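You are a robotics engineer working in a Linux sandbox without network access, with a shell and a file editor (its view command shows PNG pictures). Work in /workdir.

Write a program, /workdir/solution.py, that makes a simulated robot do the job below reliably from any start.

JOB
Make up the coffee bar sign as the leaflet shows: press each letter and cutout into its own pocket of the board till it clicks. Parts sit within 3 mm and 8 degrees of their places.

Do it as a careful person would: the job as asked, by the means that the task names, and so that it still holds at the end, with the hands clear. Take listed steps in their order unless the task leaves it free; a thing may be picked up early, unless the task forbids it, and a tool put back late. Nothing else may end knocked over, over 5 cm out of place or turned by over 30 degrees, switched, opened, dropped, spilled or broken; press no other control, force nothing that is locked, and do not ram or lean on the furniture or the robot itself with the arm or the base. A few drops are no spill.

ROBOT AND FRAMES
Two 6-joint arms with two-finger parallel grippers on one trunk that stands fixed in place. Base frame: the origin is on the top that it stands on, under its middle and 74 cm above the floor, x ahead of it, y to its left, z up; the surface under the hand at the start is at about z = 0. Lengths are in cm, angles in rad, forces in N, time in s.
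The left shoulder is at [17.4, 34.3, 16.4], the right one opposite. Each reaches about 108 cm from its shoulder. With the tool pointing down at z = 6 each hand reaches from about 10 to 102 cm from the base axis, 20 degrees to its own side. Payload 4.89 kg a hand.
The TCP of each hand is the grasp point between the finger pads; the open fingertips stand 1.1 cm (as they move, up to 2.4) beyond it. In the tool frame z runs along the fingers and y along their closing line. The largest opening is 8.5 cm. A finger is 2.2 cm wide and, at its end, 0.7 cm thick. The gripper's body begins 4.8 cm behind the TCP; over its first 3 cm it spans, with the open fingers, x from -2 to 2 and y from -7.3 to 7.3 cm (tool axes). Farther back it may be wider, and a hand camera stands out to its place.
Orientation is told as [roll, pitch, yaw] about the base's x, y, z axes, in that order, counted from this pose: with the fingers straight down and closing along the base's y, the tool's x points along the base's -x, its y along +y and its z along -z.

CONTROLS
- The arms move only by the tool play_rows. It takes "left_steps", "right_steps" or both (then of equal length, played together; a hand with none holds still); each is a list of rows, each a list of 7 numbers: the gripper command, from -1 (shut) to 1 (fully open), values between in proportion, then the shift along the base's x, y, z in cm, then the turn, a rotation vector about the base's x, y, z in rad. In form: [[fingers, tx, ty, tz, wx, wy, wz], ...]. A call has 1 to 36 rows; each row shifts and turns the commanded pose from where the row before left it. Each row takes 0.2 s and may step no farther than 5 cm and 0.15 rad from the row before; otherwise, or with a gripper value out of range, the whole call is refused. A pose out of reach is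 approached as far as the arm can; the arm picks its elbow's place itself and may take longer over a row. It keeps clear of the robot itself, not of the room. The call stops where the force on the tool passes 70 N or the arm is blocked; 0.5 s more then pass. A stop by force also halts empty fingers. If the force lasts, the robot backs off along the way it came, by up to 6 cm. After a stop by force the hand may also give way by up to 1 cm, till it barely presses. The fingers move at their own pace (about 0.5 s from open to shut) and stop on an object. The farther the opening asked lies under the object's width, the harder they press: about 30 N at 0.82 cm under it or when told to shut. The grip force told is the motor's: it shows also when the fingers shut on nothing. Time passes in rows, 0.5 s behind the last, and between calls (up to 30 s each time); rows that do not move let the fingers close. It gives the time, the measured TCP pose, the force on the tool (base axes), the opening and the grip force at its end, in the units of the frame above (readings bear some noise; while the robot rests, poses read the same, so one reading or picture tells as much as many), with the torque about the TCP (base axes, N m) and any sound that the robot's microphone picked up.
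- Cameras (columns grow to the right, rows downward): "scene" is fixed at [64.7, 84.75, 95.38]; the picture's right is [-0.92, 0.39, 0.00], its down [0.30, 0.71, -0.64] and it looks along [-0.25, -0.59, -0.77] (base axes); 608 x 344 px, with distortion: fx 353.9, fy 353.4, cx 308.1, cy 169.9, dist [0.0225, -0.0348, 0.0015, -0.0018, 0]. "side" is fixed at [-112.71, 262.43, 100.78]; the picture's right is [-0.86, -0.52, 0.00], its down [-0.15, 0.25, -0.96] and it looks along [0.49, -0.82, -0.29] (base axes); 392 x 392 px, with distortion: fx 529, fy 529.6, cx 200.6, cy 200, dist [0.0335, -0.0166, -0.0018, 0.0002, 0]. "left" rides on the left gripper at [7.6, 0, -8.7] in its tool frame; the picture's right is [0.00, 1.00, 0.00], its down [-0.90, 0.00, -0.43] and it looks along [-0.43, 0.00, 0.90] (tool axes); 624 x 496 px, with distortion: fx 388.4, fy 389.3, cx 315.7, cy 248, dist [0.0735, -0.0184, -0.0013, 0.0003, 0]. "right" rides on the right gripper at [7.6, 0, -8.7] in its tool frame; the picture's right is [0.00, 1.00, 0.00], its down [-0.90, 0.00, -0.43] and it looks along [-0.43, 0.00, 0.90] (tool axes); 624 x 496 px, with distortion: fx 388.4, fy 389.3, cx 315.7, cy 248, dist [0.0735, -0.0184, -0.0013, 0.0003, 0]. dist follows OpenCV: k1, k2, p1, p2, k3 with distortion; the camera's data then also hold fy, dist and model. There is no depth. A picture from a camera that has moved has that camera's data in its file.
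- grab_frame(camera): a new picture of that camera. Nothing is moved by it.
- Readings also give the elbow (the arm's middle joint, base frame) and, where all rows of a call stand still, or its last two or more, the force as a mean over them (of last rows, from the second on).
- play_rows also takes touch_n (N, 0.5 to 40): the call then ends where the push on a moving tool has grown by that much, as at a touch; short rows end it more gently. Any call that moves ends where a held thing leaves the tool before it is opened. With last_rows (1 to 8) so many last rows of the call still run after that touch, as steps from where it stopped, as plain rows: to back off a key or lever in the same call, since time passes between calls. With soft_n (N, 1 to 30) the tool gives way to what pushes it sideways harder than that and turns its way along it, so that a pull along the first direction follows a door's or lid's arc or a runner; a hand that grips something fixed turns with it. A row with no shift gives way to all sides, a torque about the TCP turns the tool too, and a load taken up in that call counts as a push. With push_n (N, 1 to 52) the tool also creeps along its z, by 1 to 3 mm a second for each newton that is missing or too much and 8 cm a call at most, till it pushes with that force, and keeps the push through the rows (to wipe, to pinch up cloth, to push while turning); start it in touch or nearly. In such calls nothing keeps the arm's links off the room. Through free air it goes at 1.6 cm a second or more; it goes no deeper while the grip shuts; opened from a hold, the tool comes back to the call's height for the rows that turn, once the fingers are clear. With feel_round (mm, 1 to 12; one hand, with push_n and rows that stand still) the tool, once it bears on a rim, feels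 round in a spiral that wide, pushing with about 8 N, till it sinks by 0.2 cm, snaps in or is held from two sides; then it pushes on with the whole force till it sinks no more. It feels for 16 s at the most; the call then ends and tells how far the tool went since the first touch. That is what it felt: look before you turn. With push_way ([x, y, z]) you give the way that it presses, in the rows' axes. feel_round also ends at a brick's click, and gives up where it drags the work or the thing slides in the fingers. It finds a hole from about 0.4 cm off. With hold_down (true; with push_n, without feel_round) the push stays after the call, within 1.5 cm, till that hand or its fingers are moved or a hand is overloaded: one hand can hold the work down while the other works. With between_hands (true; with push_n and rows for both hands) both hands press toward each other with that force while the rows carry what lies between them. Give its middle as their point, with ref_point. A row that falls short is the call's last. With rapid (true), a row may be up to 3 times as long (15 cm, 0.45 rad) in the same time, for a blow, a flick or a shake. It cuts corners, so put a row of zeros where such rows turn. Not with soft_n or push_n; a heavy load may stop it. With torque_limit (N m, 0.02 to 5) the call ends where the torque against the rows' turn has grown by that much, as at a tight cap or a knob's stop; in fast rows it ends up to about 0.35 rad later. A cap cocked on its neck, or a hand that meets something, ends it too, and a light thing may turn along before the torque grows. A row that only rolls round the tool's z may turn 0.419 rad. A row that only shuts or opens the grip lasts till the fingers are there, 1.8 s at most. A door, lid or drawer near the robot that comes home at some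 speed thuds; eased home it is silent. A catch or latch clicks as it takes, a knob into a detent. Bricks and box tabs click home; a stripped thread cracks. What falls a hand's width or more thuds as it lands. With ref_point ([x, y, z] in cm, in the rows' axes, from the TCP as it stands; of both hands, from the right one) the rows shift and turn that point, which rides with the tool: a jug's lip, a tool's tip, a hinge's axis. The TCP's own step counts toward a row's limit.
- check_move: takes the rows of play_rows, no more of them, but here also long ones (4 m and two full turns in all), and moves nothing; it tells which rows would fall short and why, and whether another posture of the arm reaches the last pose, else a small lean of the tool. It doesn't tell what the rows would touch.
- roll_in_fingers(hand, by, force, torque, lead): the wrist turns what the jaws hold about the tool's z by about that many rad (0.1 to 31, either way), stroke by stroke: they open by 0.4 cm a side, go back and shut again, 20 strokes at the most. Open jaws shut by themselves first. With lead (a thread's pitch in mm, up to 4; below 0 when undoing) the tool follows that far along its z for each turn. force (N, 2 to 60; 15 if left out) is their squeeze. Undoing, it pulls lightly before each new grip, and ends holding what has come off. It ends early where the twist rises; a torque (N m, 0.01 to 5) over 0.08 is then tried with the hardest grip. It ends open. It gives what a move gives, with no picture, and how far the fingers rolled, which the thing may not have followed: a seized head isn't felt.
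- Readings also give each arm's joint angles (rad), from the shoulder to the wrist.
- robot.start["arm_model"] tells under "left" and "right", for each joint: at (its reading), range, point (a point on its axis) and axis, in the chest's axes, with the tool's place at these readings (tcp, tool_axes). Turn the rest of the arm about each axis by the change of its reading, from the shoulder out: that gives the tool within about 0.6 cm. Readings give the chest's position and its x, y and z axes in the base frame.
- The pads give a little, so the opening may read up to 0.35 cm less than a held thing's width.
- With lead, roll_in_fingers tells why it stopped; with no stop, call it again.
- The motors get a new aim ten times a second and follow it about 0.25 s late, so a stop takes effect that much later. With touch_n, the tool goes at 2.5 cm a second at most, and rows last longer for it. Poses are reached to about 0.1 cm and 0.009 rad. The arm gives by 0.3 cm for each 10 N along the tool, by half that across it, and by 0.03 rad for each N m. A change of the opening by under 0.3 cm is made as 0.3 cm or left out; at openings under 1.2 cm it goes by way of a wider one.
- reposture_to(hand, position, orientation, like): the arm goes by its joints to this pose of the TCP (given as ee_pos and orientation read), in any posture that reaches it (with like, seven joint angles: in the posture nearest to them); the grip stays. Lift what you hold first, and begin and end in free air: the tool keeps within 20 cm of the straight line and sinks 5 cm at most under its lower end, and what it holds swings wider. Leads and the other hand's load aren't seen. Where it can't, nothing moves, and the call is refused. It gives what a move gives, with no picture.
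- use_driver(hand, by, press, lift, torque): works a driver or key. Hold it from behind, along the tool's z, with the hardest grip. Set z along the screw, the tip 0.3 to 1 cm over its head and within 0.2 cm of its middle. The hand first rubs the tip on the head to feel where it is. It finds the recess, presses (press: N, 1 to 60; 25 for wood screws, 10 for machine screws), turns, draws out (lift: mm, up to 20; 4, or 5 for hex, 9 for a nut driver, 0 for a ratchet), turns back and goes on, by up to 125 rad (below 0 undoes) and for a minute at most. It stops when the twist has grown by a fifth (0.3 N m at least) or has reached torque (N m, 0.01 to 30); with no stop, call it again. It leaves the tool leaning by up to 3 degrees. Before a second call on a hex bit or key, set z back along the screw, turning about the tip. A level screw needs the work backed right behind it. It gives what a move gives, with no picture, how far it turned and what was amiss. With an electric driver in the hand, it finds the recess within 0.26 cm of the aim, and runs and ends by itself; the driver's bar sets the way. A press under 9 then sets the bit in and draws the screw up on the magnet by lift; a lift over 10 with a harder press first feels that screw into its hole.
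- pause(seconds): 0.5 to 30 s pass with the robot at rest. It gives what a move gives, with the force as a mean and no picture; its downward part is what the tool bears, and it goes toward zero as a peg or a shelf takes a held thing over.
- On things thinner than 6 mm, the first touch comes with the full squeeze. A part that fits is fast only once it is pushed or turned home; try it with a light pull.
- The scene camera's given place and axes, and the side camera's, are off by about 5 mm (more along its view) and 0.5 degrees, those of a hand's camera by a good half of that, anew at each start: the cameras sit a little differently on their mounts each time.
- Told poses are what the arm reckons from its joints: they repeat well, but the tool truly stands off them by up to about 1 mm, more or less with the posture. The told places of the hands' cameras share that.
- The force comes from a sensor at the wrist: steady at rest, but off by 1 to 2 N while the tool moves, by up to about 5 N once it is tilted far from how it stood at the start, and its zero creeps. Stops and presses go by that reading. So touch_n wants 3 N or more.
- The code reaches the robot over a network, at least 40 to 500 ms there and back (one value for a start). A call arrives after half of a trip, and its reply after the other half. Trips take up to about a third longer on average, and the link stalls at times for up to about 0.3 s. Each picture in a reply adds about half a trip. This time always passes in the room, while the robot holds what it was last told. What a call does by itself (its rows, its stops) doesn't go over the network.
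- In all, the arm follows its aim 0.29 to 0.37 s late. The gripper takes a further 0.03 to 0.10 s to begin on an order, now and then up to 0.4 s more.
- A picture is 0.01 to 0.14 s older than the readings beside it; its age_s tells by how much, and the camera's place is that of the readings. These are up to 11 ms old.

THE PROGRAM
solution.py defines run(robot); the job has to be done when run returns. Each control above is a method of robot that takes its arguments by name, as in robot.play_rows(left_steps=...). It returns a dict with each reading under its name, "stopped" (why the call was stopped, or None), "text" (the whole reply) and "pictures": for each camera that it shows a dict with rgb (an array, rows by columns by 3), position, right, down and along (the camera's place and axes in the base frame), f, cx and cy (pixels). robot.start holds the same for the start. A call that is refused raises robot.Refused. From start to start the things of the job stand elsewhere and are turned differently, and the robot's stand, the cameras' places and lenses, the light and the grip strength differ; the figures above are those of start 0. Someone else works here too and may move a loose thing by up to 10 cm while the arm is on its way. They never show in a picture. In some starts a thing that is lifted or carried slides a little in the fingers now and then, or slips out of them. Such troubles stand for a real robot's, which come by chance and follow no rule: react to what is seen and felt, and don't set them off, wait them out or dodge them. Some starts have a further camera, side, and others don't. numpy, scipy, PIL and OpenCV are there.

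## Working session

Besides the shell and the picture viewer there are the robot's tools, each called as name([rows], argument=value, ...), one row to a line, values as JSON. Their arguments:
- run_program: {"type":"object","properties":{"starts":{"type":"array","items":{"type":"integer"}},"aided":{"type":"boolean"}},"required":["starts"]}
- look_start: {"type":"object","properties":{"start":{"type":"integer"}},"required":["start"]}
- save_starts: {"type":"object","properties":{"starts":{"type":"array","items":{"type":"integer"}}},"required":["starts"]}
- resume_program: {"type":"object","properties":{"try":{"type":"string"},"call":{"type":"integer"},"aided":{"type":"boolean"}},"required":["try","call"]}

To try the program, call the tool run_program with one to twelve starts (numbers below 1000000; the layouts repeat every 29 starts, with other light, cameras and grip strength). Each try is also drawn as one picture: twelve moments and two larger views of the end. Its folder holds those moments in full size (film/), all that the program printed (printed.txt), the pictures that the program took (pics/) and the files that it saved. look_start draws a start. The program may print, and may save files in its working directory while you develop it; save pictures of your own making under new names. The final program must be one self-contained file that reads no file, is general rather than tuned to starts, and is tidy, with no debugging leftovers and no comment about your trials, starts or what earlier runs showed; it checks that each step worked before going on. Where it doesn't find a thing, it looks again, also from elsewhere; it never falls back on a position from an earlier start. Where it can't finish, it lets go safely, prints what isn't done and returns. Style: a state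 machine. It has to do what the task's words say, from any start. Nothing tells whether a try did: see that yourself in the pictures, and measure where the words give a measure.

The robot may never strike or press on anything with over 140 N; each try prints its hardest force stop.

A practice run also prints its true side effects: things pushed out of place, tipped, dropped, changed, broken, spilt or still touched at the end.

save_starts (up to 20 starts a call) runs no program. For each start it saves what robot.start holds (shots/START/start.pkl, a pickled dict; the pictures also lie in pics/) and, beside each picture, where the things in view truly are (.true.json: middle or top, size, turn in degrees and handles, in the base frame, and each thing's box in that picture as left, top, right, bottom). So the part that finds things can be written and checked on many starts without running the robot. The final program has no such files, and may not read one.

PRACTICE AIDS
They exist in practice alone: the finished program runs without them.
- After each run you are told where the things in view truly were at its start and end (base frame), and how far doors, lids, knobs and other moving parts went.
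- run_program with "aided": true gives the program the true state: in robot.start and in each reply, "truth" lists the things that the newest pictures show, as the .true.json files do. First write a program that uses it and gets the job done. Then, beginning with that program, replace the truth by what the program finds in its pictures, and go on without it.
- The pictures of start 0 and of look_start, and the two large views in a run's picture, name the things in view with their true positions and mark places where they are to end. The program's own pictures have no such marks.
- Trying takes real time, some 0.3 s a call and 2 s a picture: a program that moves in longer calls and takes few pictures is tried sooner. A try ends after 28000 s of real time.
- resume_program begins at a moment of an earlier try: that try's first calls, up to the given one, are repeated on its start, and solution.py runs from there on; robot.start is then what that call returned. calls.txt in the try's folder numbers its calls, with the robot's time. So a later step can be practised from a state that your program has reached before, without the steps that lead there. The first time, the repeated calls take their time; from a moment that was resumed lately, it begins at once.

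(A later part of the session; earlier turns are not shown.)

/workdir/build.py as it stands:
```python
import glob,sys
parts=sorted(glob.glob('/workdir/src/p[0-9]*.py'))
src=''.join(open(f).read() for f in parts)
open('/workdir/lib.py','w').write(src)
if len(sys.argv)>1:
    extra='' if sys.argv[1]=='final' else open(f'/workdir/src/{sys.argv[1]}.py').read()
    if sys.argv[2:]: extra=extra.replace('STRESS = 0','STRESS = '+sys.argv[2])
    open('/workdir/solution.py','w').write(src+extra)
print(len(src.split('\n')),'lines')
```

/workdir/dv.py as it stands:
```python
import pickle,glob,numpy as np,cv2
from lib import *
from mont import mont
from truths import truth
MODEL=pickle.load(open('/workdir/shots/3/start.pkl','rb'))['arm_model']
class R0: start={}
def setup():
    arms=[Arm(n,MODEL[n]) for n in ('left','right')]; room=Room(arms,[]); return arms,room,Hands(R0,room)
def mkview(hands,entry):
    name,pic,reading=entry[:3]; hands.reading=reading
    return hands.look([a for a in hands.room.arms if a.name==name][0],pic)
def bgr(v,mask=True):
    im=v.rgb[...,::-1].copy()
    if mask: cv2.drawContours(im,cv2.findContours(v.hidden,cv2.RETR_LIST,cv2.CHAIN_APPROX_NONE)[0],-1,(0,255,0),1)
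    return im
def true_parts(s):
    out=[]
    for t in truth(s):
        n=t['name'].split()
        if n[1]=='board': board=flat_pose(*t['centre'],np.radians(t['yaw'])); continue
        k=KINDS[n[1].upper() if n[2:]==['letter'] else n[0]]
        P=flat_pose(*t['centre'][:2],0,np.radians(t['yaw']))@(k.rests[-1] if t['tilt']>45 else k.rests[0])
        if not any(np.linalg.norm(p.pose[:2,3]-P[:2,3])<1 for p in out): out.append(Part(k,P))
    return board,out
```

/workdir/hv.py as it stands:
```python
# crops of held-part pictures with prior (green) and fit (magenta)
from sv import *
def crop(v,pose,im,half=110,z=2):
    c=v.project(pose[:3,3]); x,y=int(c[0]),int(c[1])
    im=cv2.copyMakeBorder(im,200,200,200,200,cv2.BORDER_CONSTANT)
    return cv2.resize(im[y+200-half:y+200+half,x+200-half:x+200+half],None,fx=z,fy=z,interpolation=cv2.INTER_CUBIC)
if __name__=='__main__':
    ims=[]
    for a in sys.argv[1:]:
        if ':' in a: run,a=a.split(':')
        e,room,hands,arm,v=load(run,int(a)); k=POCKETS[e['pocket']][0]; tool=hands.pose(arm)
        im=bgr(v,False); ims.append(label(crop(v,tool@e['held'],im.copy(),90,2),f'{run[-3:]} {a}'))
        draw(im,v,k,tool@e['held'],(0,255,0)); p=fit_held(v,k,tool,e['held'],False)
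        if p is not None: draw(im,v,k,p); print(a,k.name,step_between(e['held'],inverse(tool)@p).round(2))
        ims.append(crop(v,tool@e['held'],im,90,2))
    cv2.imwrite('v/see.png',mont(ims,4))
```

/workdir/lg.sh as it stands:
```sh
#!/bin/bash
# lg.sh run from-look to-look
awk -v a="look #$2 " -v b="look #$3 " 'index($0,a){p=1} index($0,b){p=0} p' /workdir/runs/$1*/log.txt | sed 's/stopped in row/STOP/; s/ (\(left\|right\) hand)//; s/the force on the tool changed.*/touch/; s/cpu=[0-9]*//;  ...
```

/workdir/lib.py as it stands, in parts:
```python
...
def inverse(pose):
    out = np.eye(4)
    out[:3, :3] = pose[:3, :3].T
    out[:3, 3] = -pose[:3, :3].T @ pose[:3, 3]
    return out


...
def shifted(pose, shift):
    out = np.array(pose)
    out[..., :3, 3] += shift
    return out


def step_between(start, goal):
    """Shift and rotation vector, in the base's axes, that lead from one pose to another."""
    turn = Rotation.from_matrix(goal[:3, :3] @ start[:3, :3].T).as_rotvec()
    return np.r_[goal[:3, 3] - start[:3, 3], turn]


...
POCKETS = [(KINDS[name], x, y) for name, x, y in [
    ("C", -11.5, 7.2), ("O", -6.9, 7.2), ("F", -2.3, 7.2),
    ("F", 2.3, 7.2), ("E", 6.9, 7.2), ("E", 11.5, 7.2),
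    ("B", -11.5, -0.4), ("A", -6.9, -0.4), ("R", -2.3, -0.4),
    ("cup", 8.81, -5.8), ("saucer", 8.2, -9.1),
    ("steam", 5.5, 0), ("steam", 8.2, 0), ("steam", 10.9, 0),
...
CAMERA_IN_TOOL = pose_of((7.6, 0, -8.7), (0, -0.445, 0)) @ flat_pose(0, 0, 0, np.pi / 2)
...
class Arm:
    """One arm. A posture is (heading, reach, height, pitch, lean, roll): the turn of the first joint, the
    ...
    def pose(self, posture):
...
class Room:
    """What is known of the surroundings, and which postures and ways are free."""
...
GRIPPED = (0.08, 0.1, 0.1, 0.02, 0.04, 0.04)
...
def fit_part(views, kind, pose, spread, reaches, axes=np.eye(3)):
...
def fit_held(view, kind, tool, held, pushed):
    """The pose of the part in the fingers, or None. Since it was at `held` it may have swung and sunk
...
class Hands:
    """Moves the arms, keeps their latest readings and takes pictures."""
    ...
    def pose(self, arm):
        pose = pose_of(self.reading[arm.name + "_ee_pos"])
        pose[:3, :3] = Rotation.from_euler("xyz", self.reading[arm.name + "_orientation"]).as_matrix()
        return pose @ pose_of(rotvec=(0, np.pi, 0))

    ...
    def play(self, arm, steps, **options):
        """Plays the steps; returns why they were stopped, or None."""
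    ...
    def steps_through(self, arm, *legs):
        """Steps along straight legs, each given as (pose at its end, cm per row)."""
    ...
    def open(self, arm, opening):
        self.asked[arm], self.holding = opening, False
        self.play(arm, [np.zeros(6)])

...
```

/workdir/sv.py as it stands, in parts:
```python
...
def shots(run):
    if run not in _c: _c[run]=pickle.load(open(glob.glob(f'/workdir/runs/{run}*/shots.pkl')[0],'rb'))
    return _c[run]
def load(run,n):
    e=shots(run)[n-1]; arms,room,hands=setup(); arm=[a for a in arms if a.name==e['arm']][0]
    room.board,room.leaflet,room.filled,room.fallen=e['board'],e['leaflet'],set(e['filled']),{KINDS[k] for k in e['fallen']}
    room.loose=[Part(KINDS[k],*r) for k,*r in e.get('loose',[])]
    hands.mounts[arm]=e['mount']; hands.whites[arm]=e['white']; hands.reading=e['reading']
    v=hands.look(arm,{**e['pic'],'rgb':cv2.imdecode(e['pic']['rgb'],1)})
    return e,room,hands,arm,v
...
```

run_program(starts=[127,126])

```text
start 127: the program ran to its end; ended at 771 s after 458 calls; force stops 0; side effects: none; picture: runs/016_start127/film.png
truly, at the start (base frame, cm): sign board middle [22.0, 16.8, 0.9], turned 180.0 degrees; cream c letter middle [35.4, 61.3, 1.0], turned -28.0 degrees; cream o letter middle [41.2, -0.8, 1.0], turned 48.0 degrees; cream f letter middle [48.6, -12.2, 1.0], turned 135.0 degrees; cream f letter middle [12.7, 56.2, 1.0], turned -12.0 degrees; cream e letter middle [30.6, 52.5, 1.0], turned -101.0 degrees; cream e letter middle [21.5, 38.1, 1.0], turned -154.0 degrees; yellow b letter middle [34.4, -11.6, 1.0], turned -93.0 degrees; yellow a letter middle [28.9, -25.7, 1.0], turned 66.0 degrees; yellow r letter middle [17.4, -1.1, 1.0],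 turned -160.0 degrees; cup cutout middle [42.9, 43.3, 1.0], turned -91.0 degrees; saucer cutout middle [39.8, 34.2, 0.6], turned -124.0 degrees; steam cutout middle [8.8, -6.2, 1.0], turned -84.0 degrees; steam cutout middle [26.1, 0.7, 1.0], turned -61.0 degrees; steam cutout middle [21.6, 71.2, 1.0], turned -30.0 degrees; bean cutout middle [47.3, 68.4, 1.0], turned -72.0 degrees
truly, at the end (base frame, cm): sign board middle [22.1, 16.7, 0.9], turned 180.0 degrees; cream c letter middle [33.5, 9.5, 2.3], turned 180.0 degrees; cream o letter middle [28.9, 9.5, 2.3], turned 0.0 degrees; cream f letter middle [24.3, 9.5, 2.3], turned 179.0 degrees; cream f letter middle [19.7, 9.6, 2.3], turned 179.0 degrees; cream e letter middle [15.1, 9.6, 2.3], turned 180.0 degrees; cream e letter middle [10.5, 9.6, 2.3], turned 180.0 degrees; yellow b letter middle [33.6, 17.1, 2.3], turned 179.0 degrees; yellow a letter middle [29.0, 17.1, 2.3], turned 180.0 degrees; yellow r letter middle [24.4, 17.1, 2.3], turned 179.0 degrees; cup cutout middle [13.3, 22.6, 2.3], turned 180.0 degrees; saucer cutout middle [13.9, 25.9, 2.3], turned 180.0 degrees; steam cutout middle [11.2, 16.8, 2.3], turned 0.0 degrees; steam cutout middle [16.6, 16.8, 2.3], turned 0.0 degrees; steam cutout middle [13.9, 16.8, 2.3], turned 179.0 degrees; bean cutout middle [32.1, 24.0, 2.3], turned 180.0 degrees
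t=445 #64 saucer: the part did not go into its pocket
t=475 #69 saucer: the part slipped from the fingers
16 of 16 parts are seated.
robot time 771.2 pictures 107 cpu 43

start 126: the program ran to its end; ended at 1533 s after 933 calls; force stops 1, the hardest at 70 N; side effects: none; picture: runs/016_start126/film.png
truly, at the start (base frame, cm): sign board middle [31.0, -17.9, 0.9], turned -2.0 degrees; cream c letter middle [45.7, 30.6, 1.0], turned -38.0 degrees; cream o letter middle [36.1, -37.8, 1.0], turned 78.0 degrees; cream f letter middle [26.3, -59.3, 1.0], turned 164.0 degrees; cream f letter middle [57.9, 18.6, 1.0], turned 85.0 degrees; cream e letter middle [45.7, 3.3, 1.0], turned 85.0 degrees; cream e letter middle [19.5, 14.1, 1.0], turned -48.0 degrees; yellow b letter middle [50.5, -54.2, 1.0], turned 39.0 degrees; yellow a letter middle [27.0, -47.1, 1.0], turned -162.0 degrees; yellow r letter middle [18.1, -65.2, 1.0], turned 62.0 degrees; cup cutout middle [29.7, 22.5, 1.0], turned 50.0 degrees; saucer cutout middle [50.6, 10.8, 0.6], turned 150.0 degrees; steam cutout middle [37.7, -69.7, 1.0], turned 30.0 degrees; steam cutout middle [11.9, -54.2, 1.0], turned -162.0 degrees; steam cutout middle [38.7, 0.2, 1.0], turned -104.0 degrees; bean cutout middle [21.2, -1.0, 1.0], turned -43.0 degrees
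truly, at the end (base frame, cm): sign board middle [30.9, -17.9, 0.9], turned -2.0 degrees; cream c letter middle [19.6, -10.4, 2.3], turned -2.0 degrees; cream o letter middle [24.2, -10.5, 2.3], turned -2.0 degrees; cream f letter middle [33.4, -10.8, 2.3], turned -2.0 degrees; cream f letter middle [28.8, -10.7, 2.3], turned -2.0 degrees; cream e letter middle [38.0, -10.9, 2.3], turned -2.0 degrees; cream e letter middle [42.6, -11.1, 2.3], turned -1.0 degrees; yellow b letter middle [19.4, -18.0, 2.3], turned -2.0 degrees; yellow a letter middle [24.0, -18.1, 2.3], turned -1.0 degrees; yellow r letter middle [28.6, -18.3, 2.3], turned -2.0 degrees; cup cutout middle [39.5, -24.0, 2.3], turned -2.0 degrees; saucer cutout middle [38.8, -27.3, 2.3], turned -1.0 degrees; steam cutout middle [36.4, -18.1, 2.3], turned 179.0 degrees; steam cutout middle [11.9, -54.2, 1.0], turned -162.0 degrees; steam cutout middle [39.1, -18.2, 2.3], turned 179.0 degrees; bean cutout middle [20.7, -24.9, 2.3], turned -1.0 degrees
t=469 #66 saucer: the part slipped from the fingers
t=509 #71 saucer: the part slipped from the fingers
t=547 #76 saucer: the part slipped from the fingers
t=586 #81 saucer: the part slipped from the fingers
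t=622 #86 saucer: the part slipped from the fingers
t=743 #95 saucer: the part did not go into its pocket
t=806 #100 saucer: the part did not click
t=1039 #129 steam: the part could not be made out
t=1089 #140 steam: the part could not be made out
t=1138 #151 steam: the part could not be made out
t=1186 #162 steam: the part could not be made out
t=1235 #173 steam: the part could not be made out
t=1283 #184 steam: the part could not be made out
t=1352 #199 steam: the part could not be made out
t=1400 #210 steam: the part could not be made out
t=1450 #221 steam: the part could not be made out
Not done: the steam of pocket 14; the part could not be made out.
15 of 16 parts are seated.
robot time 1533.3 pictures 232 cpu 112
```

```bash
cd /workdir && ./lg.sh 016_start127 57 80 230; echo; ./lg.sh 016_start126 58 72 200
```

```text
   look #57 left
      note_parts saucer:0.91@[40.0,34.0]z[0.0,1.0,-0.0,0.6]
approach [10 saucer] 
take [10 saucer]  w=5.6 op=7.4 pocket=None tilt=45
   play l n=15 {'touch_n': 6} t=400.8 at [41.25,33.21,2.53] F=[0.5,-0.8,-0.8] op=7.41  
   look #58 left
      near fit [-0.029,0.019,-0.055,-0.001,-0.002,-0.003] 0.68 60
   play l n=1  t=402.3 at [41.25,33.2,2.54] F=[0.7,-0.8,-0.1] op=5.61  
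   look #59 left
      near fit [-0.033,0.095,-0.024,-0.0,-0.001,0.009] 0.63 54
carry [10 saucer] 
   play l n=3  t=403.9 at [41.21,33.22,7.1] F=[0.3,-0.8,-1.1] op=5.61  
   play l n=19  t=408.7 at [38.14,42.36,6.84] F=[2.3,2.9,-0.8] op=5.61  
set_down [10 saucer] 
   play l n=22 {'touch_n': 4} t=413.4 at [38.03,42.4,2.71] F=[2.5,3.5,0.2] op=5.61 STOP 20: touch
   play l n=1  t=414.6 at [37.99,42.31,2.7] F=[2.5,3.1,-0.9] op=6.57  
   play l n=2  t=415.8 at [37.96,42.29,6.36] F=[2.7,3.3,-1.5] op=6.57  
approach [10 saucer] 
   play l n=5  t=418.1 at [38.82,41.32,9.96] F=[0.5,0.9,-0.7] op=7.44  
look_below [10 saucer] 
   look #60 left
      note_parts saucer:0.70@[39.1,40.7]
approach [10 saucer] 
take [10 saucer]  w=5.6 op=7.4 pocket=10 tilt=15
   play l n=15 {'touch_n': 6} t=422.5 at [38.79,41.23,3.04] F=[1.3,0.9,0.0] op=7.44  
   look #61 left
      near fit [0.066,-0.117,-0.062,-0.001,-0.001,-0.03] 0.68 61
   play l n=1  t=424.0 at [38.8,41.23,3.06] F=[1.2,1.1,0.0] op=5.61  
   look #62 left
      near fit [0.046,0.044,-0.015,-0.004,-0.001,0.003] 0.64 53
carry [10 saucer] 
   play l n=3  t=425.7 at [38.77,41.23,7.63] F=[1.0,0.7,-0.9] op=5.61  
   play l n=23  t=431.2 at [14.0,25.26,7.38] F=[0.3,-0.6,-0.3] op=5.61  
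align [10 saucer] 
   look #63 left
      fit_held [-0.048,-0.134,0.099,0.002,0.007,-0.006]
      fit_board [0.004,0.006,0.001,-0.0,-0.001,-0.001] 0.82 115
insert [10 saucer] 
   play l n=4 {'touch_n': 6} t=433.3 at [13.88,25.13,5.87] F=[0.4,-0.1,-0.2] op=5.61 off [-0.031,0.006,1.382,-0.007,-0.003,0.002]  
   play l n=14 {'touch_n': 4} t=436.0 at [13.88,25.12,4.87] F=[-0.3,-0.4,0.7] op=5.61 off [-0.031,-0.004,0.382,-0.007,-0.003,0.002] STOP 10: touch
   play l n=3  t=437.4 at [13.95,24.98,5.55] F=[0.3,-0.2,0.0] op=5.61 off [0.039,-0.144,1.062,0.005,0.001,0.001]  
   play l n=11 {'touch_n': 4} t=439.6 at [13.95,24.91,4.85] F=[0.4,-0.5,0.9] op=5.61 off [0.039,-0.214,0.362,0.005,0.001,0.001] STOP 8: touch
press [10 saucer] 
   play l n=6 {'push_n': 22.0,'push_way': [0,0,-1]} t=441.6 at [13.96,24.81,4.19] F=[-2.2,-1.8,16.4] op=5.61 off [0.049,-0.314,-0.298,0.004,0.001,0.001]  
   play l n=1  t=442.6 at [13.96,24.84,4.2] F=[-2.7,-2.4,5.1] op=5.61 off [0.049,-0.284,-0.288,0.004,-0.0,-0.001]  
release [10 saucer] 
   play l n=1  t=444.2 at [13.96,24.84,4.19] F=[0.3,-0.3,0.7] op=6.45  
   play l n=2  t=445.4 at [13.9,24.96,6.3] F=[0.4,-0.6,-0.1] op=6.48  
   look #64 left
      is_seated 10 False
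!!! SETBACK saucer the part did not go into its pocket
choose [10 saucer] 
approach [10 saucer] 
locate [10 saucer] 
   play l n=8  t=448.3 at [13.97,24.69,21.89] F=[0.2,0.4,-0.1] op=8.53  
   look #65 left
      fit_board [0.002,0.005,-0.015,-0.001,0.0,0.0] 0.84 335
      note_parts 
      stray_place [14.09,27.6,2.6]
   play l n=5  t=450.7 at [13.17,25.3,14.7] F=[0.1,-0.3,0.2] op=8.53  
   look #66 left
      fit_board [0.038,-0.027,-0.01,-0.001,-0.0,0.0] 0.78 165
   play l n=10  t=453.8 at [15.88,25.79,14.75] F=[-0.2,-1.2,-0.2] op=8.53  
   look #67 left
      fit_board [0.048,-0.014,-0.006,-0.0,-0.001,0.001] 0.80 149
   play l n=4  t=455.7 at [15.08,25.26,14.73] F=[0.2,-0.9,0.0] op=8.53  
   look #68 left
      fit_board [0.03,0.013,-0.002,-0.0,-0.0,0.001] 0.76 119
   play l n=4  t=457.6 at [14.05,25.1,14.72] F=[0.5,-0.5,0.3] op=8.53  
   look #69 left
      fit_board [0.03,-0.012,-0.01,-0.001,-0.001,0.0] 0.78 122
      stray_place [14.19,27.5,2.6]
      find_stray q=0.49 [13.97,26.83,2.96] tilt 135 yaw 2 table=False seat=False true []
approach [10 saucer] 
   play l n=24  t=467.6 at [15.04,26.31,11.81] F=[-0.1,-0.8,0.1] op=7.04  
take [10 saucer]  w=5.6 op=7.0 pocket=None tilt=16
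   play l n=15 {'touch_n': 6} t=471.4 at [14.17,26.19,4.74] F=[0.2,-0.7,0.6] op=7.04  
   play l n=1  t=472.6 at [14.16,26.19,4.74] F=[-0.1,-0.7,0.3] op=4.31  
lost_hold [10 saucer] 
   play l n=1  t=473.8 at [14.17,26.19,4.74] F=[0.0,-0.7,0.4] op=6.23  
   play l n=2  t=475.0 at [14.59,26.22,7.66] F=[0.0,-0.6,-0.2] op=6.23  
!!! SETBACK saucer the part slipped from the fingers
choose [10 saucer] 
approach [10 saucer] 
locate [10 saucer] 
   play l n=13  t=478.5 at [14.96,27.27,21.92] F=[0.7,-0.5,0.1] op=8.53  
   look #70 left
      fit_board [0.026,0.008,-0.018,0.0,-0.0,0.001] 0.88 473
      note_parts 
      stray_place [14.44,27.13,2.6]
   play l n=29  t=485.8 at [12.67,25.31,14.71] F=[0.3,0.2,0.4] op=8.53  
   look #71 left
      fit_board [0.045,0.012,-0.022,-0.001,-0.0,-0.001] 0.84 283
   play l n=13  t=489.6 at [16.23,25.34,14.74] F=[-0.4,-0.6,-0.3] op=8.53  
   look #72 left
      fit_board [0.038,-0.013,-0.002,-0.0,-0.001,0.001] 0.82 161
   play l n=7  t=492.1 at [14.45,24.6,14.75] F=[0.2,-0.3,-0.2] op=8.53  
   look #73 left
      fit_board [0.029,0.008,0.002,-0.0,-0.001,0.0] 0.78 128
   play l n=24  t=498.0 at [14.37,21.24,13.59] F=[-0.1,0.1,0.2] op=8.53  
   look #74 left
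      fit_board [0.016,-0.064,-0.021,-0.001,-0.001,0.001] 0.85 293
      stray_place [14.74,27.23,2.6]
      find_stray q=0.43 [14.61,26.99,2.5] tilt 105 yaw -179 table=False seat=False true []
approach [10 saucer] 
   play l n=24  t=507.2 at [14.78,26.53,11.3] F=[-0.2,-0.8,0.3] op=7.04  
take [10 saucer]  w=5.6 op=7.0 pocket=None tilt=15
   play l n=15 {'touch_n': 6} t=511.0 at [14.56,26.43,4.3] F=[0.3,-0.8,0.3] op=7.04  
   play l n=1  t=512.2 at [14.58,26.5,4.32] F=[-0.2,-0.7,1.5] op=5.61  
lift_stray [10 saucer] 
   play l n=16 {'touch_n': 8} t=516.2 at [14.56,26.51,5.66] F=[0.0,-0.7,-0.1] op=5.61  
carry [10 saucer] 
   play l n=1  t=517.2 at [14.56,26.51,7.19] F=[0.3,-0.7,-0.5] op=5.61  
   play l n=9  t=519.8 at [36.81,46.3,6.55] F=[-0.3,-1.4,-0.4] op=5.61  
set_down [10 saucer] 
   play l n=22 {'touch_n': 4} t=523.8 at [36.85,46.27,2.56] F=[0.3,-1.2,0.5] op=5.61 STOP 17: touch
   play l n=1  t=525.0 at [36.85,46.27,2.56] F=[-0.1,-1.2,0.0] op=6.57  
   play l n=2  t=526.2 at [36.82,46.25,6.41] F=[-0.1,-1.2,-0.3] op=6.57  
approach [10 saucer] 
   play l n=3  t=528.3 at [37.33,46.05,9.45] F=[0.6,-0.8,-0.9] op=7.44  
look_below [10 saucer] 
   look #75 left
      note_parts steam:0.69@[21.7,71.2] saucer:0.76@[36.0,46.8]z[0.0,1.0,-0.0,0.6]
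approach [10 saucer] 
take [10 saucer]  w=5.6 op=7.4 pocket=None tilt=45
   play l n=15 {'touch_n': 6} t=532.8 at [37.29,45.96,2.49] F=[0.2,-1.0,-0.3] op=7.44  
   look #76 left
      near fit [-0.119,0.059,-0.039,0.003,-0.0,-0.006] 0.97 86
   play l n=1  t=534.3 at [37.28,45.96,2.51] F=[0.3,-1.6,0.2] op=5.61  
   look #77 left
      near fit [-0.026,0.056,-0.019,0.006,-0.002,0.008] 0.89 79
carry [10 saucer] 
   play l n=3  t=536.0 at [37.22,46.03,7.01] F=[0.3,-1.2,-1.4] op=5.61  
   play l n=18  t=540.6 at [41.09,48.38,6.94] F=[2.8,2.7,-1.3] op=5.61  
set_down [10 saucer] 
   play l n=22 {'touch_n': 4} t=545.5 at [41.12,48.41,2.59] F=[2.3,3.4,-0.3] op=5.61 STOP 21: touch
   play l n=1  t=546.7 at [41.13,48.41,2.59] F=[2.7,3.0,-1.0] op=6.57  
   play l n=2  t=547.9 at [41.07,48.34,6.32] F=[2.3,2.8,-0.8] op=6.57  
approach [10 saucer] 
   play l n=5  t=550.2 at [41.84,47.23,10.04] F=[0.8,0.7,-0.7] op=7.47  
look_below [10 saucer] 
   look #78 left
      note_parts saucer:0.88@[42.1,46.7]
approach [10 saucer] 
take [10 saucer]  w=5.6 op=7.4 pocket=10 tilt=15
   play l n=16 {'touch_n': 6} t=554.7 at [41.84,47.36,2.93] F=[0.8,0.6,0.3] op=7.47  
   look #79 left
      near fit [-0.03,0.022,-0.027,0.004,0.003,-0.006] 0.83 70
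   play l n=1  t=556.2 at [41.84,47.36,2.95] F=[0.5,0.7,0.9] op=5.61  

   look #58 right
      near fit [-0.024,0.064,-0.025,-0.0,-0.001,0.005] 0.85 76
carry [9 cup] 
   play r n=3  t=403.3 at [29.35,22.21,7.85] F=[-0.2,0.2,-1.3] op=3.81  
   play r n=12  t=406.6 at [39.04,-23.93,7.53] F=[-0.1,0.5,-0.8] op=3.81  
align [9 cup] 
   look #59 right
      fit_held [0.026,-0.004,-0.022,0.005,-0.006,0.009]
      fit_board [-0.017,-0.033,0.019,-0.0,-0.0,0.0] 0.83 147
insert [9 cup] 
   play r n=4 {'touch_n': 6} t=408.8 at [39.04,-23.87,6.06] F=[-0.1,0.1,-0.1] op=3.81 off [0.004,0.112,1.43,0.001,0.004,-0.006]  
   play r n=14 {'touch_n': 4} t=411.9 at [39.05,-23.98,4.95] F=[1.0,0.8,-0.1] op=3.81 off [0.014,0.002,0.32,0.001,0.003,-0.006] STOP 11: touch
press [9 cup] 
   play r n=6 {'push_n': 22.0,'push_way': [0,0,-1]} t=414.0 at [39.14,-23.96,4.41] F=[-5.4,-0.6,20.9] op=3.81 off [0.104,0.022,-0.22,-0.001,0.003,-0.006]  snap
   play r n=1  t=415.1 at [39.14,-23.96,4.42] F=[0.3,2.0,6.4] op=3.81 off [0.104,0.022,-0.21,0.001,0.004,-0.006]  
   play r n=1  t=416.2 at [39.13,-23.98,4.42] F=[1.5,2.5,2.9] op=3.81 off [0.094,0.002,-0.21,0.001,0.003,-0.006]  
release [9 cup] 
   play r n=1  t=417.9 at [39.13,-23.97,4.41] F=[-0.2,0.4,0.0] op=4.61  
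   play r n=2  t=419.3 at [38.96,-23.97,6.65] F=[-0.1,0.1,-0.7] op=4.61  
choose [9 cup] 
approach [10 saucer] 
   play r n=10  t=423.0 at [49.87,9.68,9.49] F=[-1.2,0.5,-0.9] op=7.4  
look_below [10 saucer] 
   look #60 right
      note_parts 
      near fit [-0.03,-0.007,-0.032,-0.005,0.003,0.003] 0.71 64
approach [10 saucer] 
take [10 saucer]  w=5.6 op=7.4 pocket=None tilt=35
   play r n=15 {'touch_n': 6} t=427.8 at [49.78,9.68,2.63] F=[-1.3,1.0,-0.7] op=7.4  
   look #61 right
      near fit [0.132,0.118,-0.096,0.003,-0.002,-0.006] 0.84 74
   play r n=1  t=429.8 at [49.78,9.68,2.63] F=[-1.3,1.1,0.1] op=5.59  
   look #62 right
      near fit [0.036,0.155,-0.007,0.002,0.004,-0.019] 0.86 75
carry [10 saucer] 
   play r n=3  t=431.7 at [49.76,9.67,7.25] F=[-1.0,0.7,-1.6] op=5.59  
   play r n=16  t=436.1 at [47.99,11.06,6.74] F=[4.1,-1.3,-0.2] op=5.59  
set_down [10 saucer] 
   play r n=21 {'touch_n': 4} t=441.4 at [48.01,11.03,2.47] F=[4.2,-1.3,1.1] op=5.59 STOP 21: touch
   play r n=1  t=442.7 at [48.01,11.03,2.47] F=[3.9,-1.2,0.0] op=6.48  
   play r n=2  t=444.1 at [48.01,11.05,6.19] F=[3.8,-1.4,-0.4] op=6.48  
approach [10 saucer] 
   play r n=9  t=447.4 at [47.91,8.96,9.93] F=[-0.2,-0.1,-0.7] op=7.48  
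look_below [10 saucer] 
   look #63 right
      note_parts steam:0.67@[38.6,0.2] saucer:0.68@[47.9,9.1]
approach [10 saucer] 
take [10 saucer]  w=5.6 op=7.4 pocket=10 tilt=0
   play r n=16 {'touch_n': 6} t=452.3 at [47.96,9.27,3.0] F=[-0.1,0.3,0.0] op=7.48  
   look #64 right
      near fit [-0.02,0.03,0.001,0.0,-0.0,-0.005] 0.63 45
   play r n=1  t=454.3 at [47.95,9.27,3.01] F=[-0.1,0.1,0.2] op=5.59  
   look #65 right
      near fit [-0.071,-0.024,0.007,-0.005,-0.0,-0.01] 0.61 41
carry [10 saucer] 
   play r n=3  t=456.2 at [47.94,9.23,7.45] F=[0.0,0.1,-1.0] op=5.59  
   play r n=10  t=459.1 at [38.84,-27.09,7.32] F=[0.2,0.5,-0.8] op=5.47  
align [10 saucer] 
   look #66 right
      fit_held [-0.017,-0.051,0.378,-0.003,-0.013,0.021]
      fit_board [-0.068,0.015,0.016,0.001,-0.0,-0.002] 0.87 157
insert [10 saucer] 
   play r n=4 {'touch_n': 6} t=461.6 at [38.75,-27.05,6.08] F=[-0.1,0.2,-0.2] op=5.47 off [-0.015,0.005,1.397,0.006,-0.001,0.001]  
   play r n=14 {'touch_n': 4} t=464.8 at [38.8,-27.05,4.83] F=[0.1,0.3,-0.2] op=5.47 off [0.035,0.005,0.147,0.006,-0.001,0.001] STOP 12: touch
press [10 saucer] 
   play r n=6 {'push_n': 22.0,'push_way': [0,0,-1]} t=466.8 at [38.78,-27.06,4.01] F=[-1.1,-1.4,2.2] op=4.08 off [0.015,-0.005,-0.673,0.008,0.003,0.005] STOP 6: the force on the tool passed its limit 
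       {'stopped': 'STOP 6: the force on the tool passed its limit at 70 N (the readings are from after the stop); the commanded pose is now the measured one','stops so far': '1,the hardest at 70 N','
lost_hold [10 saucer] 
   play r n=1  t=468.1 at [38.81,-26.98,3.93] F=[0.0,-0.5,-0.9] op=6.24  
   play r n=2  t=469.4 at [38.8,-27.0,7.0] F=[-0.3,0.1,-1.0] op=6.24  
!!! SETBACK saucer the part slipped from the fingers
choose [10 saucer] 
approach [10 saucer] 
locate [10 saucer] 
   play r n=5  t=471.4 at [39.12,-28.31,21.79] F=[-0.4,0.3,-0.8] op=8.52  
   look #67 right
      fit_board [0.001,-0.013,-0.003,0.001,0.001,0.0] 0.91 706
      note_parts steam:0.72@[38.6,0.2] bean:0.79@[25.6,-35.3] bean:0.71@[21.1,-0.9]
      stray_place [39.06,-26.7,2.6]
   play r n=4  t=474.1 at [40.08,-28.95,14.75] F=[-1.0,0.9,-0.8] op=8.52  
   look #68 right
      fit_board [0.029,-0.01,0.01,0.0,0.001,0.001] 0.90 624
   play r n=19  t=479.3 at [36.76,-25.76,14.74] F=[1.4,-0.4,-0.4] op=8.52  
   look #69 right
      fit_board [-0.014,-0.019,0.012,-0.001,0.001,0.001] 0.79 190
   play r n=16  t=483.9 at [40.86,-24.87,14.76] F=[0.1,-0.7,-0.9] op=8.52  
   look #70 right
      fit_board [0.006,-0.019,0.016,0.0,-0.0,0.0] 0.85 331
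   play r n=7  t=486.7 at [39.06,-24.22,14.78] F=[1.2,-0.6,-0.5] op=8.52  
   look #71 right
      fit_board [0.03,-0.031,0.025,0.0,0.0,-0.0] 0.82 173
      stray_place [39.36,-27.4,2.6]
      find_stray q=0.54 [38.48,-27.07,2.74] tilt 1 yaw -39 table=False seat=False true []
approach [10 saucer] 
   play r n=13  t=494.5 at [43.97,-28.57,51.98] F=[-0.5,0.1,-1.0] op=8.52  
   play l n=21  t=500.6 at [38.18,-27.34,12.17] F=[-0.2,-0.2,0.2] op=7.0  
take [10 saucer]  w=5.6 op=7.0 pocket=None tilt=15
   play l n=14 {'touch_n': 6} t=504.3 at [38.2,-27.43,5.27] F=[-0.9,0.1,1.0] op=7.0  
   play l n=1  t=506.4 at [38.12,-27.59,5.76] F=[-1.4,-0.7,1.7] op=4.32 STOP 1: the held thing left the tool; the commanded p 
       {'stopped': 'STOP 1: the held thing left the tool; the commanded pose is now the measured one','stops so far': '1,the hardest at 70 N','stopped in row 1 (left hand)': 'the held thing left the t
lost_hold [10 saucer] 
   play l n=1  t=507.8 at [38.11,-27.59,5.75] F=[-0.9,-0.6,0.0] op=6.21  
   play l n=2  t=509.1 at [38.1,-27.58,8.71] F=[-0.8,-0.2,-0.2] op=6.21  
!!! SETBACK saucer the part slipped from the fingers
choose [10 saucer] 
approach [10 saucer] 
locate [10 saucer] 
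   play l n=20  t=514.0 at [37.31,-27.7,21.92] F=[-0.3,-0.1,-0.7] op=8.52  
```

```bash
cd /workdir && python hv.py 016_start127:63 016_start126:66 && cp v/see.png v/a.png && python sv.py 016_start127:64 66 68 016_start126:68 69 70 >/dev/null; ls v | head -80
```

```text
63 saucer [-0.05 -0.13  0.1   0.    0.01 -0.01]
66 saucer [-0.02 -0.05  0.38 -0.   -0.01  0.02]
a.png
b.png
c.png
lay.png
m0.png
m1.png
m2.png
see.png
```

View /workdir/v/a.png

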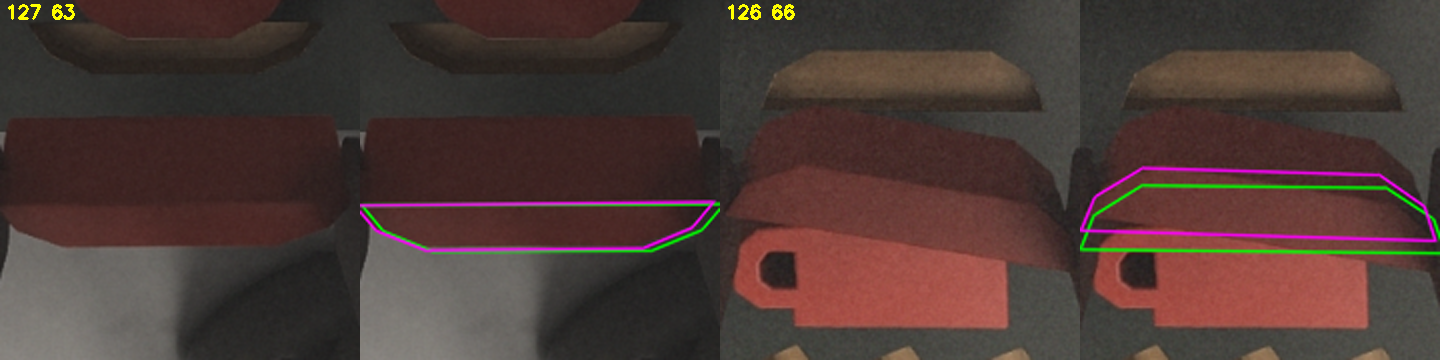

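View /workdir/v/see.png

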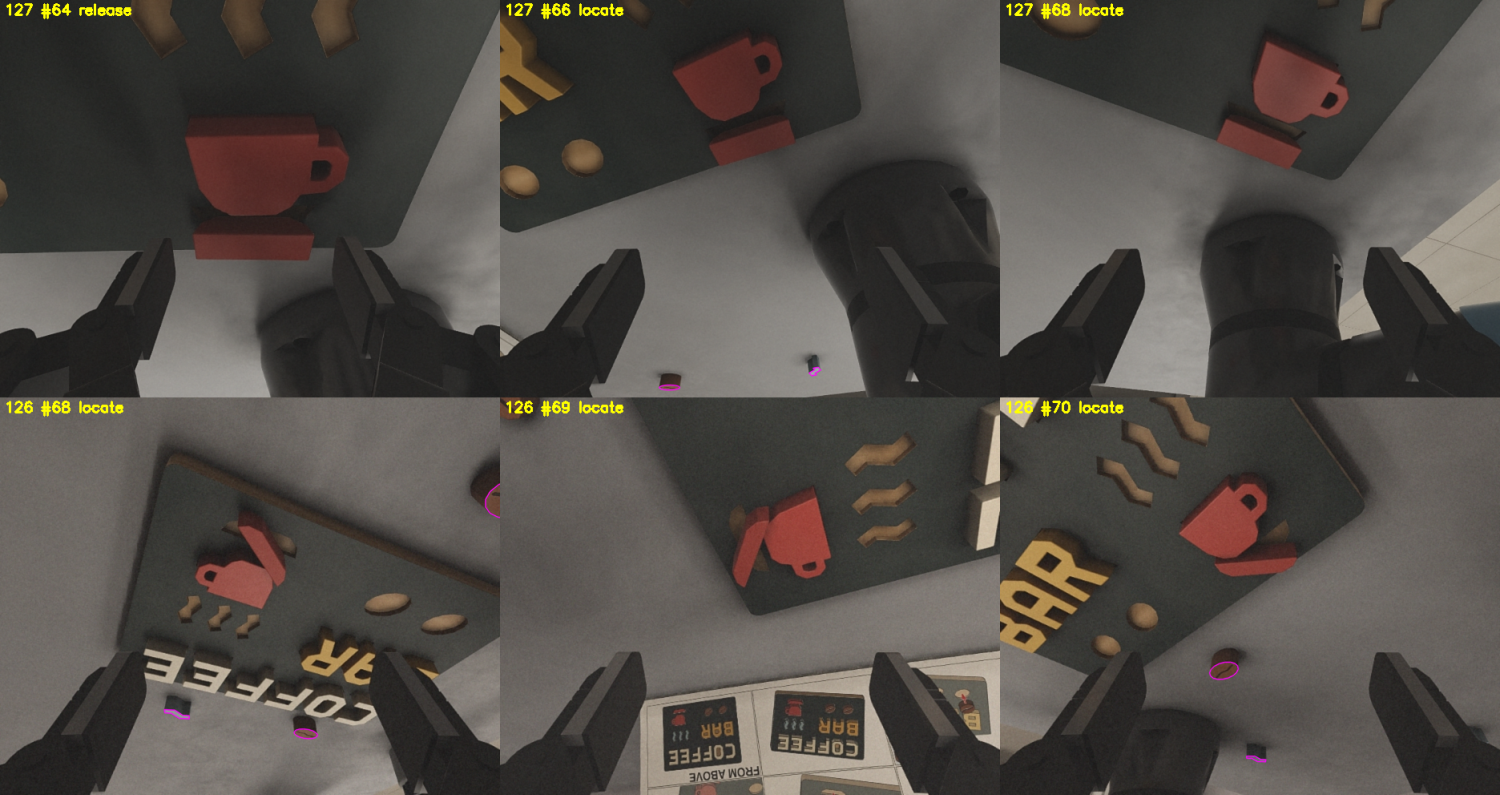

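```bash
cd /workdir && grep -n "43[0-9]\.[0-9]" runs/016_start127/calls.txt | cut -c1-150; cat > t_y.py <<'E'
from sv import *
for run in sys.argv[1:]:
    S=shots(run); out=[]
    for i,e in enumerate(S):
        if e['state']!='align': continue
        g=[x for x in S[:i] if x['state']=='take'][-1]
        e,room,hands,arm,v=load(run,e['n']); k=POCKETS[e['pocket']][0]; tool=hands.pose(arm)
        p=fit_held(v,k,tool,e['held'],False); _,sh,cnt=fit_part([v],k,p,GRIPPED,(3,2),tool[:3,:3])
        eg,_,hg,_,vg=load(run,g['n']); _,shg,cg=fit_part([vg],k,hg.pose(arm)@e['held'],GRIPPED,(3,2),hg.pose(arm)[:3,:3])
        a=step_between(g['held'],e['held']); b=step_between(g['held'],inverse(tool)@p)
        print(run[-3:],e['n'],k.name.ljust(6),arm.name[0],'op',g['reading'][arm.name+'_opening'],e['reading'][arm.name+'_opening'],'grip',a[[0,1,2,5]].round(2),'align',b[[0,1,2,5]].round(2),f'{shg:.2f} {cg:.0f} | {sh:.2f} {cnt:.0f}')
E
python t_y.py 016_start127 016_start126
cat > src/dev_probe.py <<'E'


def run(robot):
    import pickle
    model = pickle.load(open('/workdir/shots/3/start.pkl', 'rb'))['arm_model']
    arms = [Arm(n, model[n]) for n in ('left', 'right')]; room = Room(arms, []); h = Hands(robot, room); a = arms[0]
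    h.asked[a] = 4.3; base = shifted(h.pose(a), (0.03, 0, -0.1)); z0 = base[2, 3] - 0.78
    for mode in ({}, {'soft_n': 2}):
      for x, y in [(0, 0), (0.1, 0), (-0.1, 0), (-0.2, 0), (-0.3, 0), (0, 0.1), (0, 0.2), (0, -0.1), (-0.13, 0.1), (-0.13, 0.2), (-0.13, -0.1), (0.2, 0)]:
        aim = shifted(base, (x, y, 0))
        h.play(a, h.steps_through(a, (shifted(h.pose(a), (0, 0, base[2, 3] - h.pose(a)[2, 3])), 0.4), (aim, 0.4)))
        f0 = np.array(h.reading['left_force']); trim = 0.5 * (aim - h.pose(a))[:2, 3]
        h.play(a, [(*trim, -0.2, 0, 0, 0)] + [(0, 0, -0.12, 0, 0, 0)] * 12, touch_n=4)
        s = f'{x} {y}: at {np.round((h.pose(a) - base)[:2, 3], 2)} depth {z0 - h.pose(a)[2, 3]:.2f}'
        h.play(a, [np.zeros(6)] * 6, push_n=8, push_way=[0, 0, -1], **mode)
        print(s, f'pushed {np.round((h.pose(a) - base)[:2, 3], 2)} {z0 - h.pose(a)[2, 3]:.2f}', np.round(h.reading['left_force'] - f0, 1), h.reading['left_opening'], h.reading.get('heard') or '')
E
python build.py dev_probe
```

```text
261:261 431.2 s play_rows
262:262 431.4 s grab_frame
263:263 433.3 s play_rows
264:264 436.0 s play_rows
265:265 437.4 s play_rows
266:266 439.6 s play_rows
127 10 C      l op 4.8 4.8 grip [-0.03 -0.02  0.01 -0.01] align [-0.12 -0.   -0.01 -0.  ] 0.93 103 | 0.92 99
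127 14 O      l op 4.8 4.8 grip [ 0.03 -0.07  0.02  0.  ] align [-0.04 -0.02  0.02  0.  ] 0.87 106 | 0.87 104
127 18 F      l op 4.8 4.8 grip [ 0.03  0.07  0.01 -0.  ] align [ 0.01 -0.03  0.01 -0.  ] 0.91 113 | 0.87 104
127 26 F      l op 4.8 4.8 grip [ 0.   -0.07  0.02  0.01] align [-0.08 -0.01  0.01  0.01] 0.86 102 | 0.87 101
127 30 E      l op 4.8 4.8 grip [-0.06 -0.09  0.04 -0.02] align [-0.12 -0.02  0.02 -0.01] 0.87 127 | 0.88 125
127 40 E      r op 4.84 4.84 grip [-0.07  0.01  0.04 -0.01] align [-0.08  0.04  0.04 -0.01] 0.85 113 | 0.86 114
127 44 B      r op 4.8 4.8 grip [-0.01 -0.06  0.02  0.  ] align [ 0.01  0.01  0.02 -0.  ] 0.83 104 | 0.81 100
127 48 A      r op 4.8 4.8 grip [-0.01  0.02  0.03  0.01] align [-0.04  0.02  0.01  0.01] 0.87 119 | 0.89 121
127 52 R      r op 4.8 4.8 grip [ 0.    0.    0.03 -0.  ] align [ 0.03  0.    0.01 -0.  ] 0.85 114 | 0.83 111
127 56 cup    l op 3.81 3.81 grip [-0.04  0.11  0.   -0.01] align [-0.03  0.07  0.05 -0.  ] 0.77 68 | 0.80 70
127 63 saucer l op 5.61 5.61 grip [ 0.02  0.06  0.01 -0.  ] align [-0.03 -0.07  0.11 -0.01] 0.71 60 | 0.78 51
127 81 saucer l op 5.61 5.61 grip [ 0.06 -0.07  0.05  0.  ] align [-0.02  0.06 -0.02 -0.  ] 0.87 72 | 0.64 53
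127 86 steam  l op 3.63 3.63 grip [0.01 0.05 0.01 0.01] align [-0.01 -0.01 -0.01  0.01] 0.81 48 | 0.78 48
127 90 steam  l op 3.63 3.63 grip [-0.01 -0.01  0.02 -0.01] align [-0.08 -0.02 -0.03  0.  ] 0.67 41 | 0.67 41
127 97 steam  l op 3.63 3.63 grip [0.02 0.08 0.01 0.  ] align [-0.02 -0.04 -0.02  0.01] 0.72 43 | 0.60 36
127 101 bean   l op 2.45 2.45 grip [0. 0. 0. 0.] align [-0.05 -0.07 -0.03 -0.  ] 0.52 24 | 0.58 25
127 105 bean   l op 2.45 2.45 grip [ 0.05  0.11  0.02 -0.  ] align [ 0.05  0.09  0.02 -0.  ] 0.65 29 | 0.64 28
126 14 C      l op 4.79 4.79 grip [ 0.   -0.04  0.03  0.  ] align [ 0.04  0.06  0.17 -0.  ] 0.90 99 | 0.88 102
126 21 O      l op 4.79 4.79 grip [0.03 0.14 0.01 0.01] align [0.11 0.04 0.02 0.  ] 0.81 103 | 0.88 107
126 25 F      l op 4.79 4.79 grip [-0.02  0.17  0.02  0.  ] align [ 0.05  0.07  0.07 -0.  ] 0.89 96 | 0.88 94
126 32 F      r op 4.79 4.79 grip [ 0.02 -0.    0.01 -0.  ] align [-0.11  0.02  0.01 -0.  ] 0.86 100 | 0.88 104
126 36 E      r op 4.79 4.79 grip [-0.    0.06  0.03 -0.  ] align [ 0.07  0.03  0.07 -0.  ] 0.90 119 | 0.91 121
126 40 E      r op 4.79 4.79 grip [-0.04  0.04  0.04 -0.  ] align [-0.06 -0.02  0.04 -0.  ] 0.86 124 | 0.84 123
126 44 B      r op 4.79 4.79 grip [-0.01  0.07  0.05 -0.02] align [ 0.    0.03  0.33 -0.  ] 0.86 109 | 0.86 110
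126 51 A      r op 4.79 4.79 grip [-0.03  0.07  0.03  0.  ] align [-0.17 -0.07  0.02  0.  ] 0.82 113 | 0.82 111
126 55 R      r op 4.79 4.79 grip [-0.04  0.07  0.03 -0.  ] align [0.   0.02 0.03 0.  ] 0.85 111 | 0.91 118
126 59 cup    r op 3.81 3.81 grip [-0.03  0.06  0.03 -0.01] align [-0.01  0.06  0.    0.  ] 0.87 78 | 0.82 73
126 66 saucer r op 5.59 5.47 grip [ 0.02  0.07 -0.01  0.01] align [0.01 0.02 0.37 0.03] 0.62 42 | 0.41 31
126 95 saucer r op 5.59 5.59 grip [-0.04  0.04  0.02  0.01] align [-0.11  0.03  0.09 -0.  ] 0.78 53 | 0.65 48
126 99 saucer r op 5.59 5.59 grip [ 0.01  0.1  -0.    0.01] align [0.01 0.1  0.01 0.01] 0.55 37 | 0.66 46
126 110 saucer r op 5.59 5.59 grip [-0.02 -0.    0.01 -0.  ] align [-0.05 -0.04  0.09 -0.  ] 0.85 69 | 0.93 79
126 115 steam  r op 3.64 3.64 grip [ 0.01 -0.04  0.    0.01] align [0.09 0.03 0.06 0.01] 0.58 35 | 0.81 49
126 119 steam  r op 3.64 3.64 grip [ 0.03  0.06  0.01 -0.01] align [0.07 0.01 0.03 0.01] 0.59 35 | 0.85 51
126 225 bean   r op 2.45 2.45 grip [-0.01 -0.    0.01 -0.  ] align [-0.03  0.04  0.04 -0.  ] 0.84 24 | 0.81 23
126 230 bean   l op 2.45 2.45 grip [-0.03  0.08  0.01 -0.02] align [-0.03  0.12  0.04 -0.01] 0.55 25 | 0.71 30
2141 lines
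```

```bash
cd /workdir && python - <<'E'
from sv import *
np.set_printoptions(suppress=True,linewidth=200)
run='016_start127'
for e in shots(run)[8:32]:
    e,room,hands,arm,v=load(run,e['n'])
    print(e['n'],e['state'],arm.name[0],step_between(CAMERA_IN_TOOL,inverse(hands.pose(arm))@v.told).round(3), e['pic'].get('age_s'))
print({k:x for k,x in e['pic'].items() if k!='rgb'})
E
```

```text
9 take l [ 0.116 -0.036  0.095 -0.001  0.001  0.   ] 0.1
10 align l [-0.056 -0.003  0.13   0.001  0.001  0.   ] 0.075
11 look_below l [-0.022 -0.046  0.099  0.001  0.     0.001] 0.084
12 take l [-0.028 -0.113  0.105 -0.001 -0.    -0.   ] 0.103
13 take l [ 0.002 -0.08   0.115 -0.     0.001  0.   ] 0.075
14 align l [-0.137 -0.037  0.147 -0.     0.002 -0.   ] 0.077
15 look_below l [-0.026  0.018  0.128  0.    -0.001 -0.001] 0.077
16 take l [-0.074  0.068  0.125  0.001  0.001  0.   ] 0.092
17 take l [-0.035  0.071  0.112  0.    -0.    -0.   ] 0.083
18 align l [-0.097 -0.052  0.115 -0.002  0.002 -0.   ] 0.087
19 look_below l [-0.016 -0.142  0.119 -0.003  0.001 -0.001] 0.092
20 look_below l [ 0.048  0.109  0.124 -0.001 -0.    -0.001] 0.082
21 take l [ 0.021  0.14   0.105  0.001  0.    -0.   ] 0.084
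22 take l [ 0.045  0.089  0.076 -0.     0.    -0.001] 0.085
23 look_below l [ 0.021 -0.07   0.11  -0.001 -0.    -0.001] 0.092
24 take l [ 0.041 -0.084  0.09  -0.001 -0.     0.   ] 0.101
25 take l [ 0.041 -0.084  0.09  -0.001 -0.     0.   ] 0.082
26 align l [-0.096 -0.028  0.117  0.     0.    -0.001] 0.099
27 look_below l [ 0.062 -0.15   0.099 -0.001 -0.001 -0.001] 0.086
28 take l [ 0.056 -0.096  0.094  0.     0.    -0.001] 0.079
29 take l [ 0.056 -0.096  0.104 -0.    -0.    -0.001] 0.097
30 align l [-0.063 -0.027  0.115  0.     0.001 -0.001] 0.074
31 calibrate r [ 0.107 -0.015  0.08   0.    -0.001  0.001] 0.089
32 calibrate r [-0.042  0.011  0.062  0.001  0.001 -0.002] 0.082
{'position': array([14.83, 19.79, 26.61]), 'right': array([0.3857, 0.9226, 0.0012]), 'down': array([ 0.831, -0.348,  0.434]), 'along': array([ 0.4009, -0.1664, -0.9009]), 'f': 388.4, 'cx': 315.7, 'cy': 248.0, 'fy': 389.3, 'dist': array([ 0.0735, -0.0184, -0.0013,  0.0003,  0.    ]), 'model': 'radial', 'age_s': 0.082}
```

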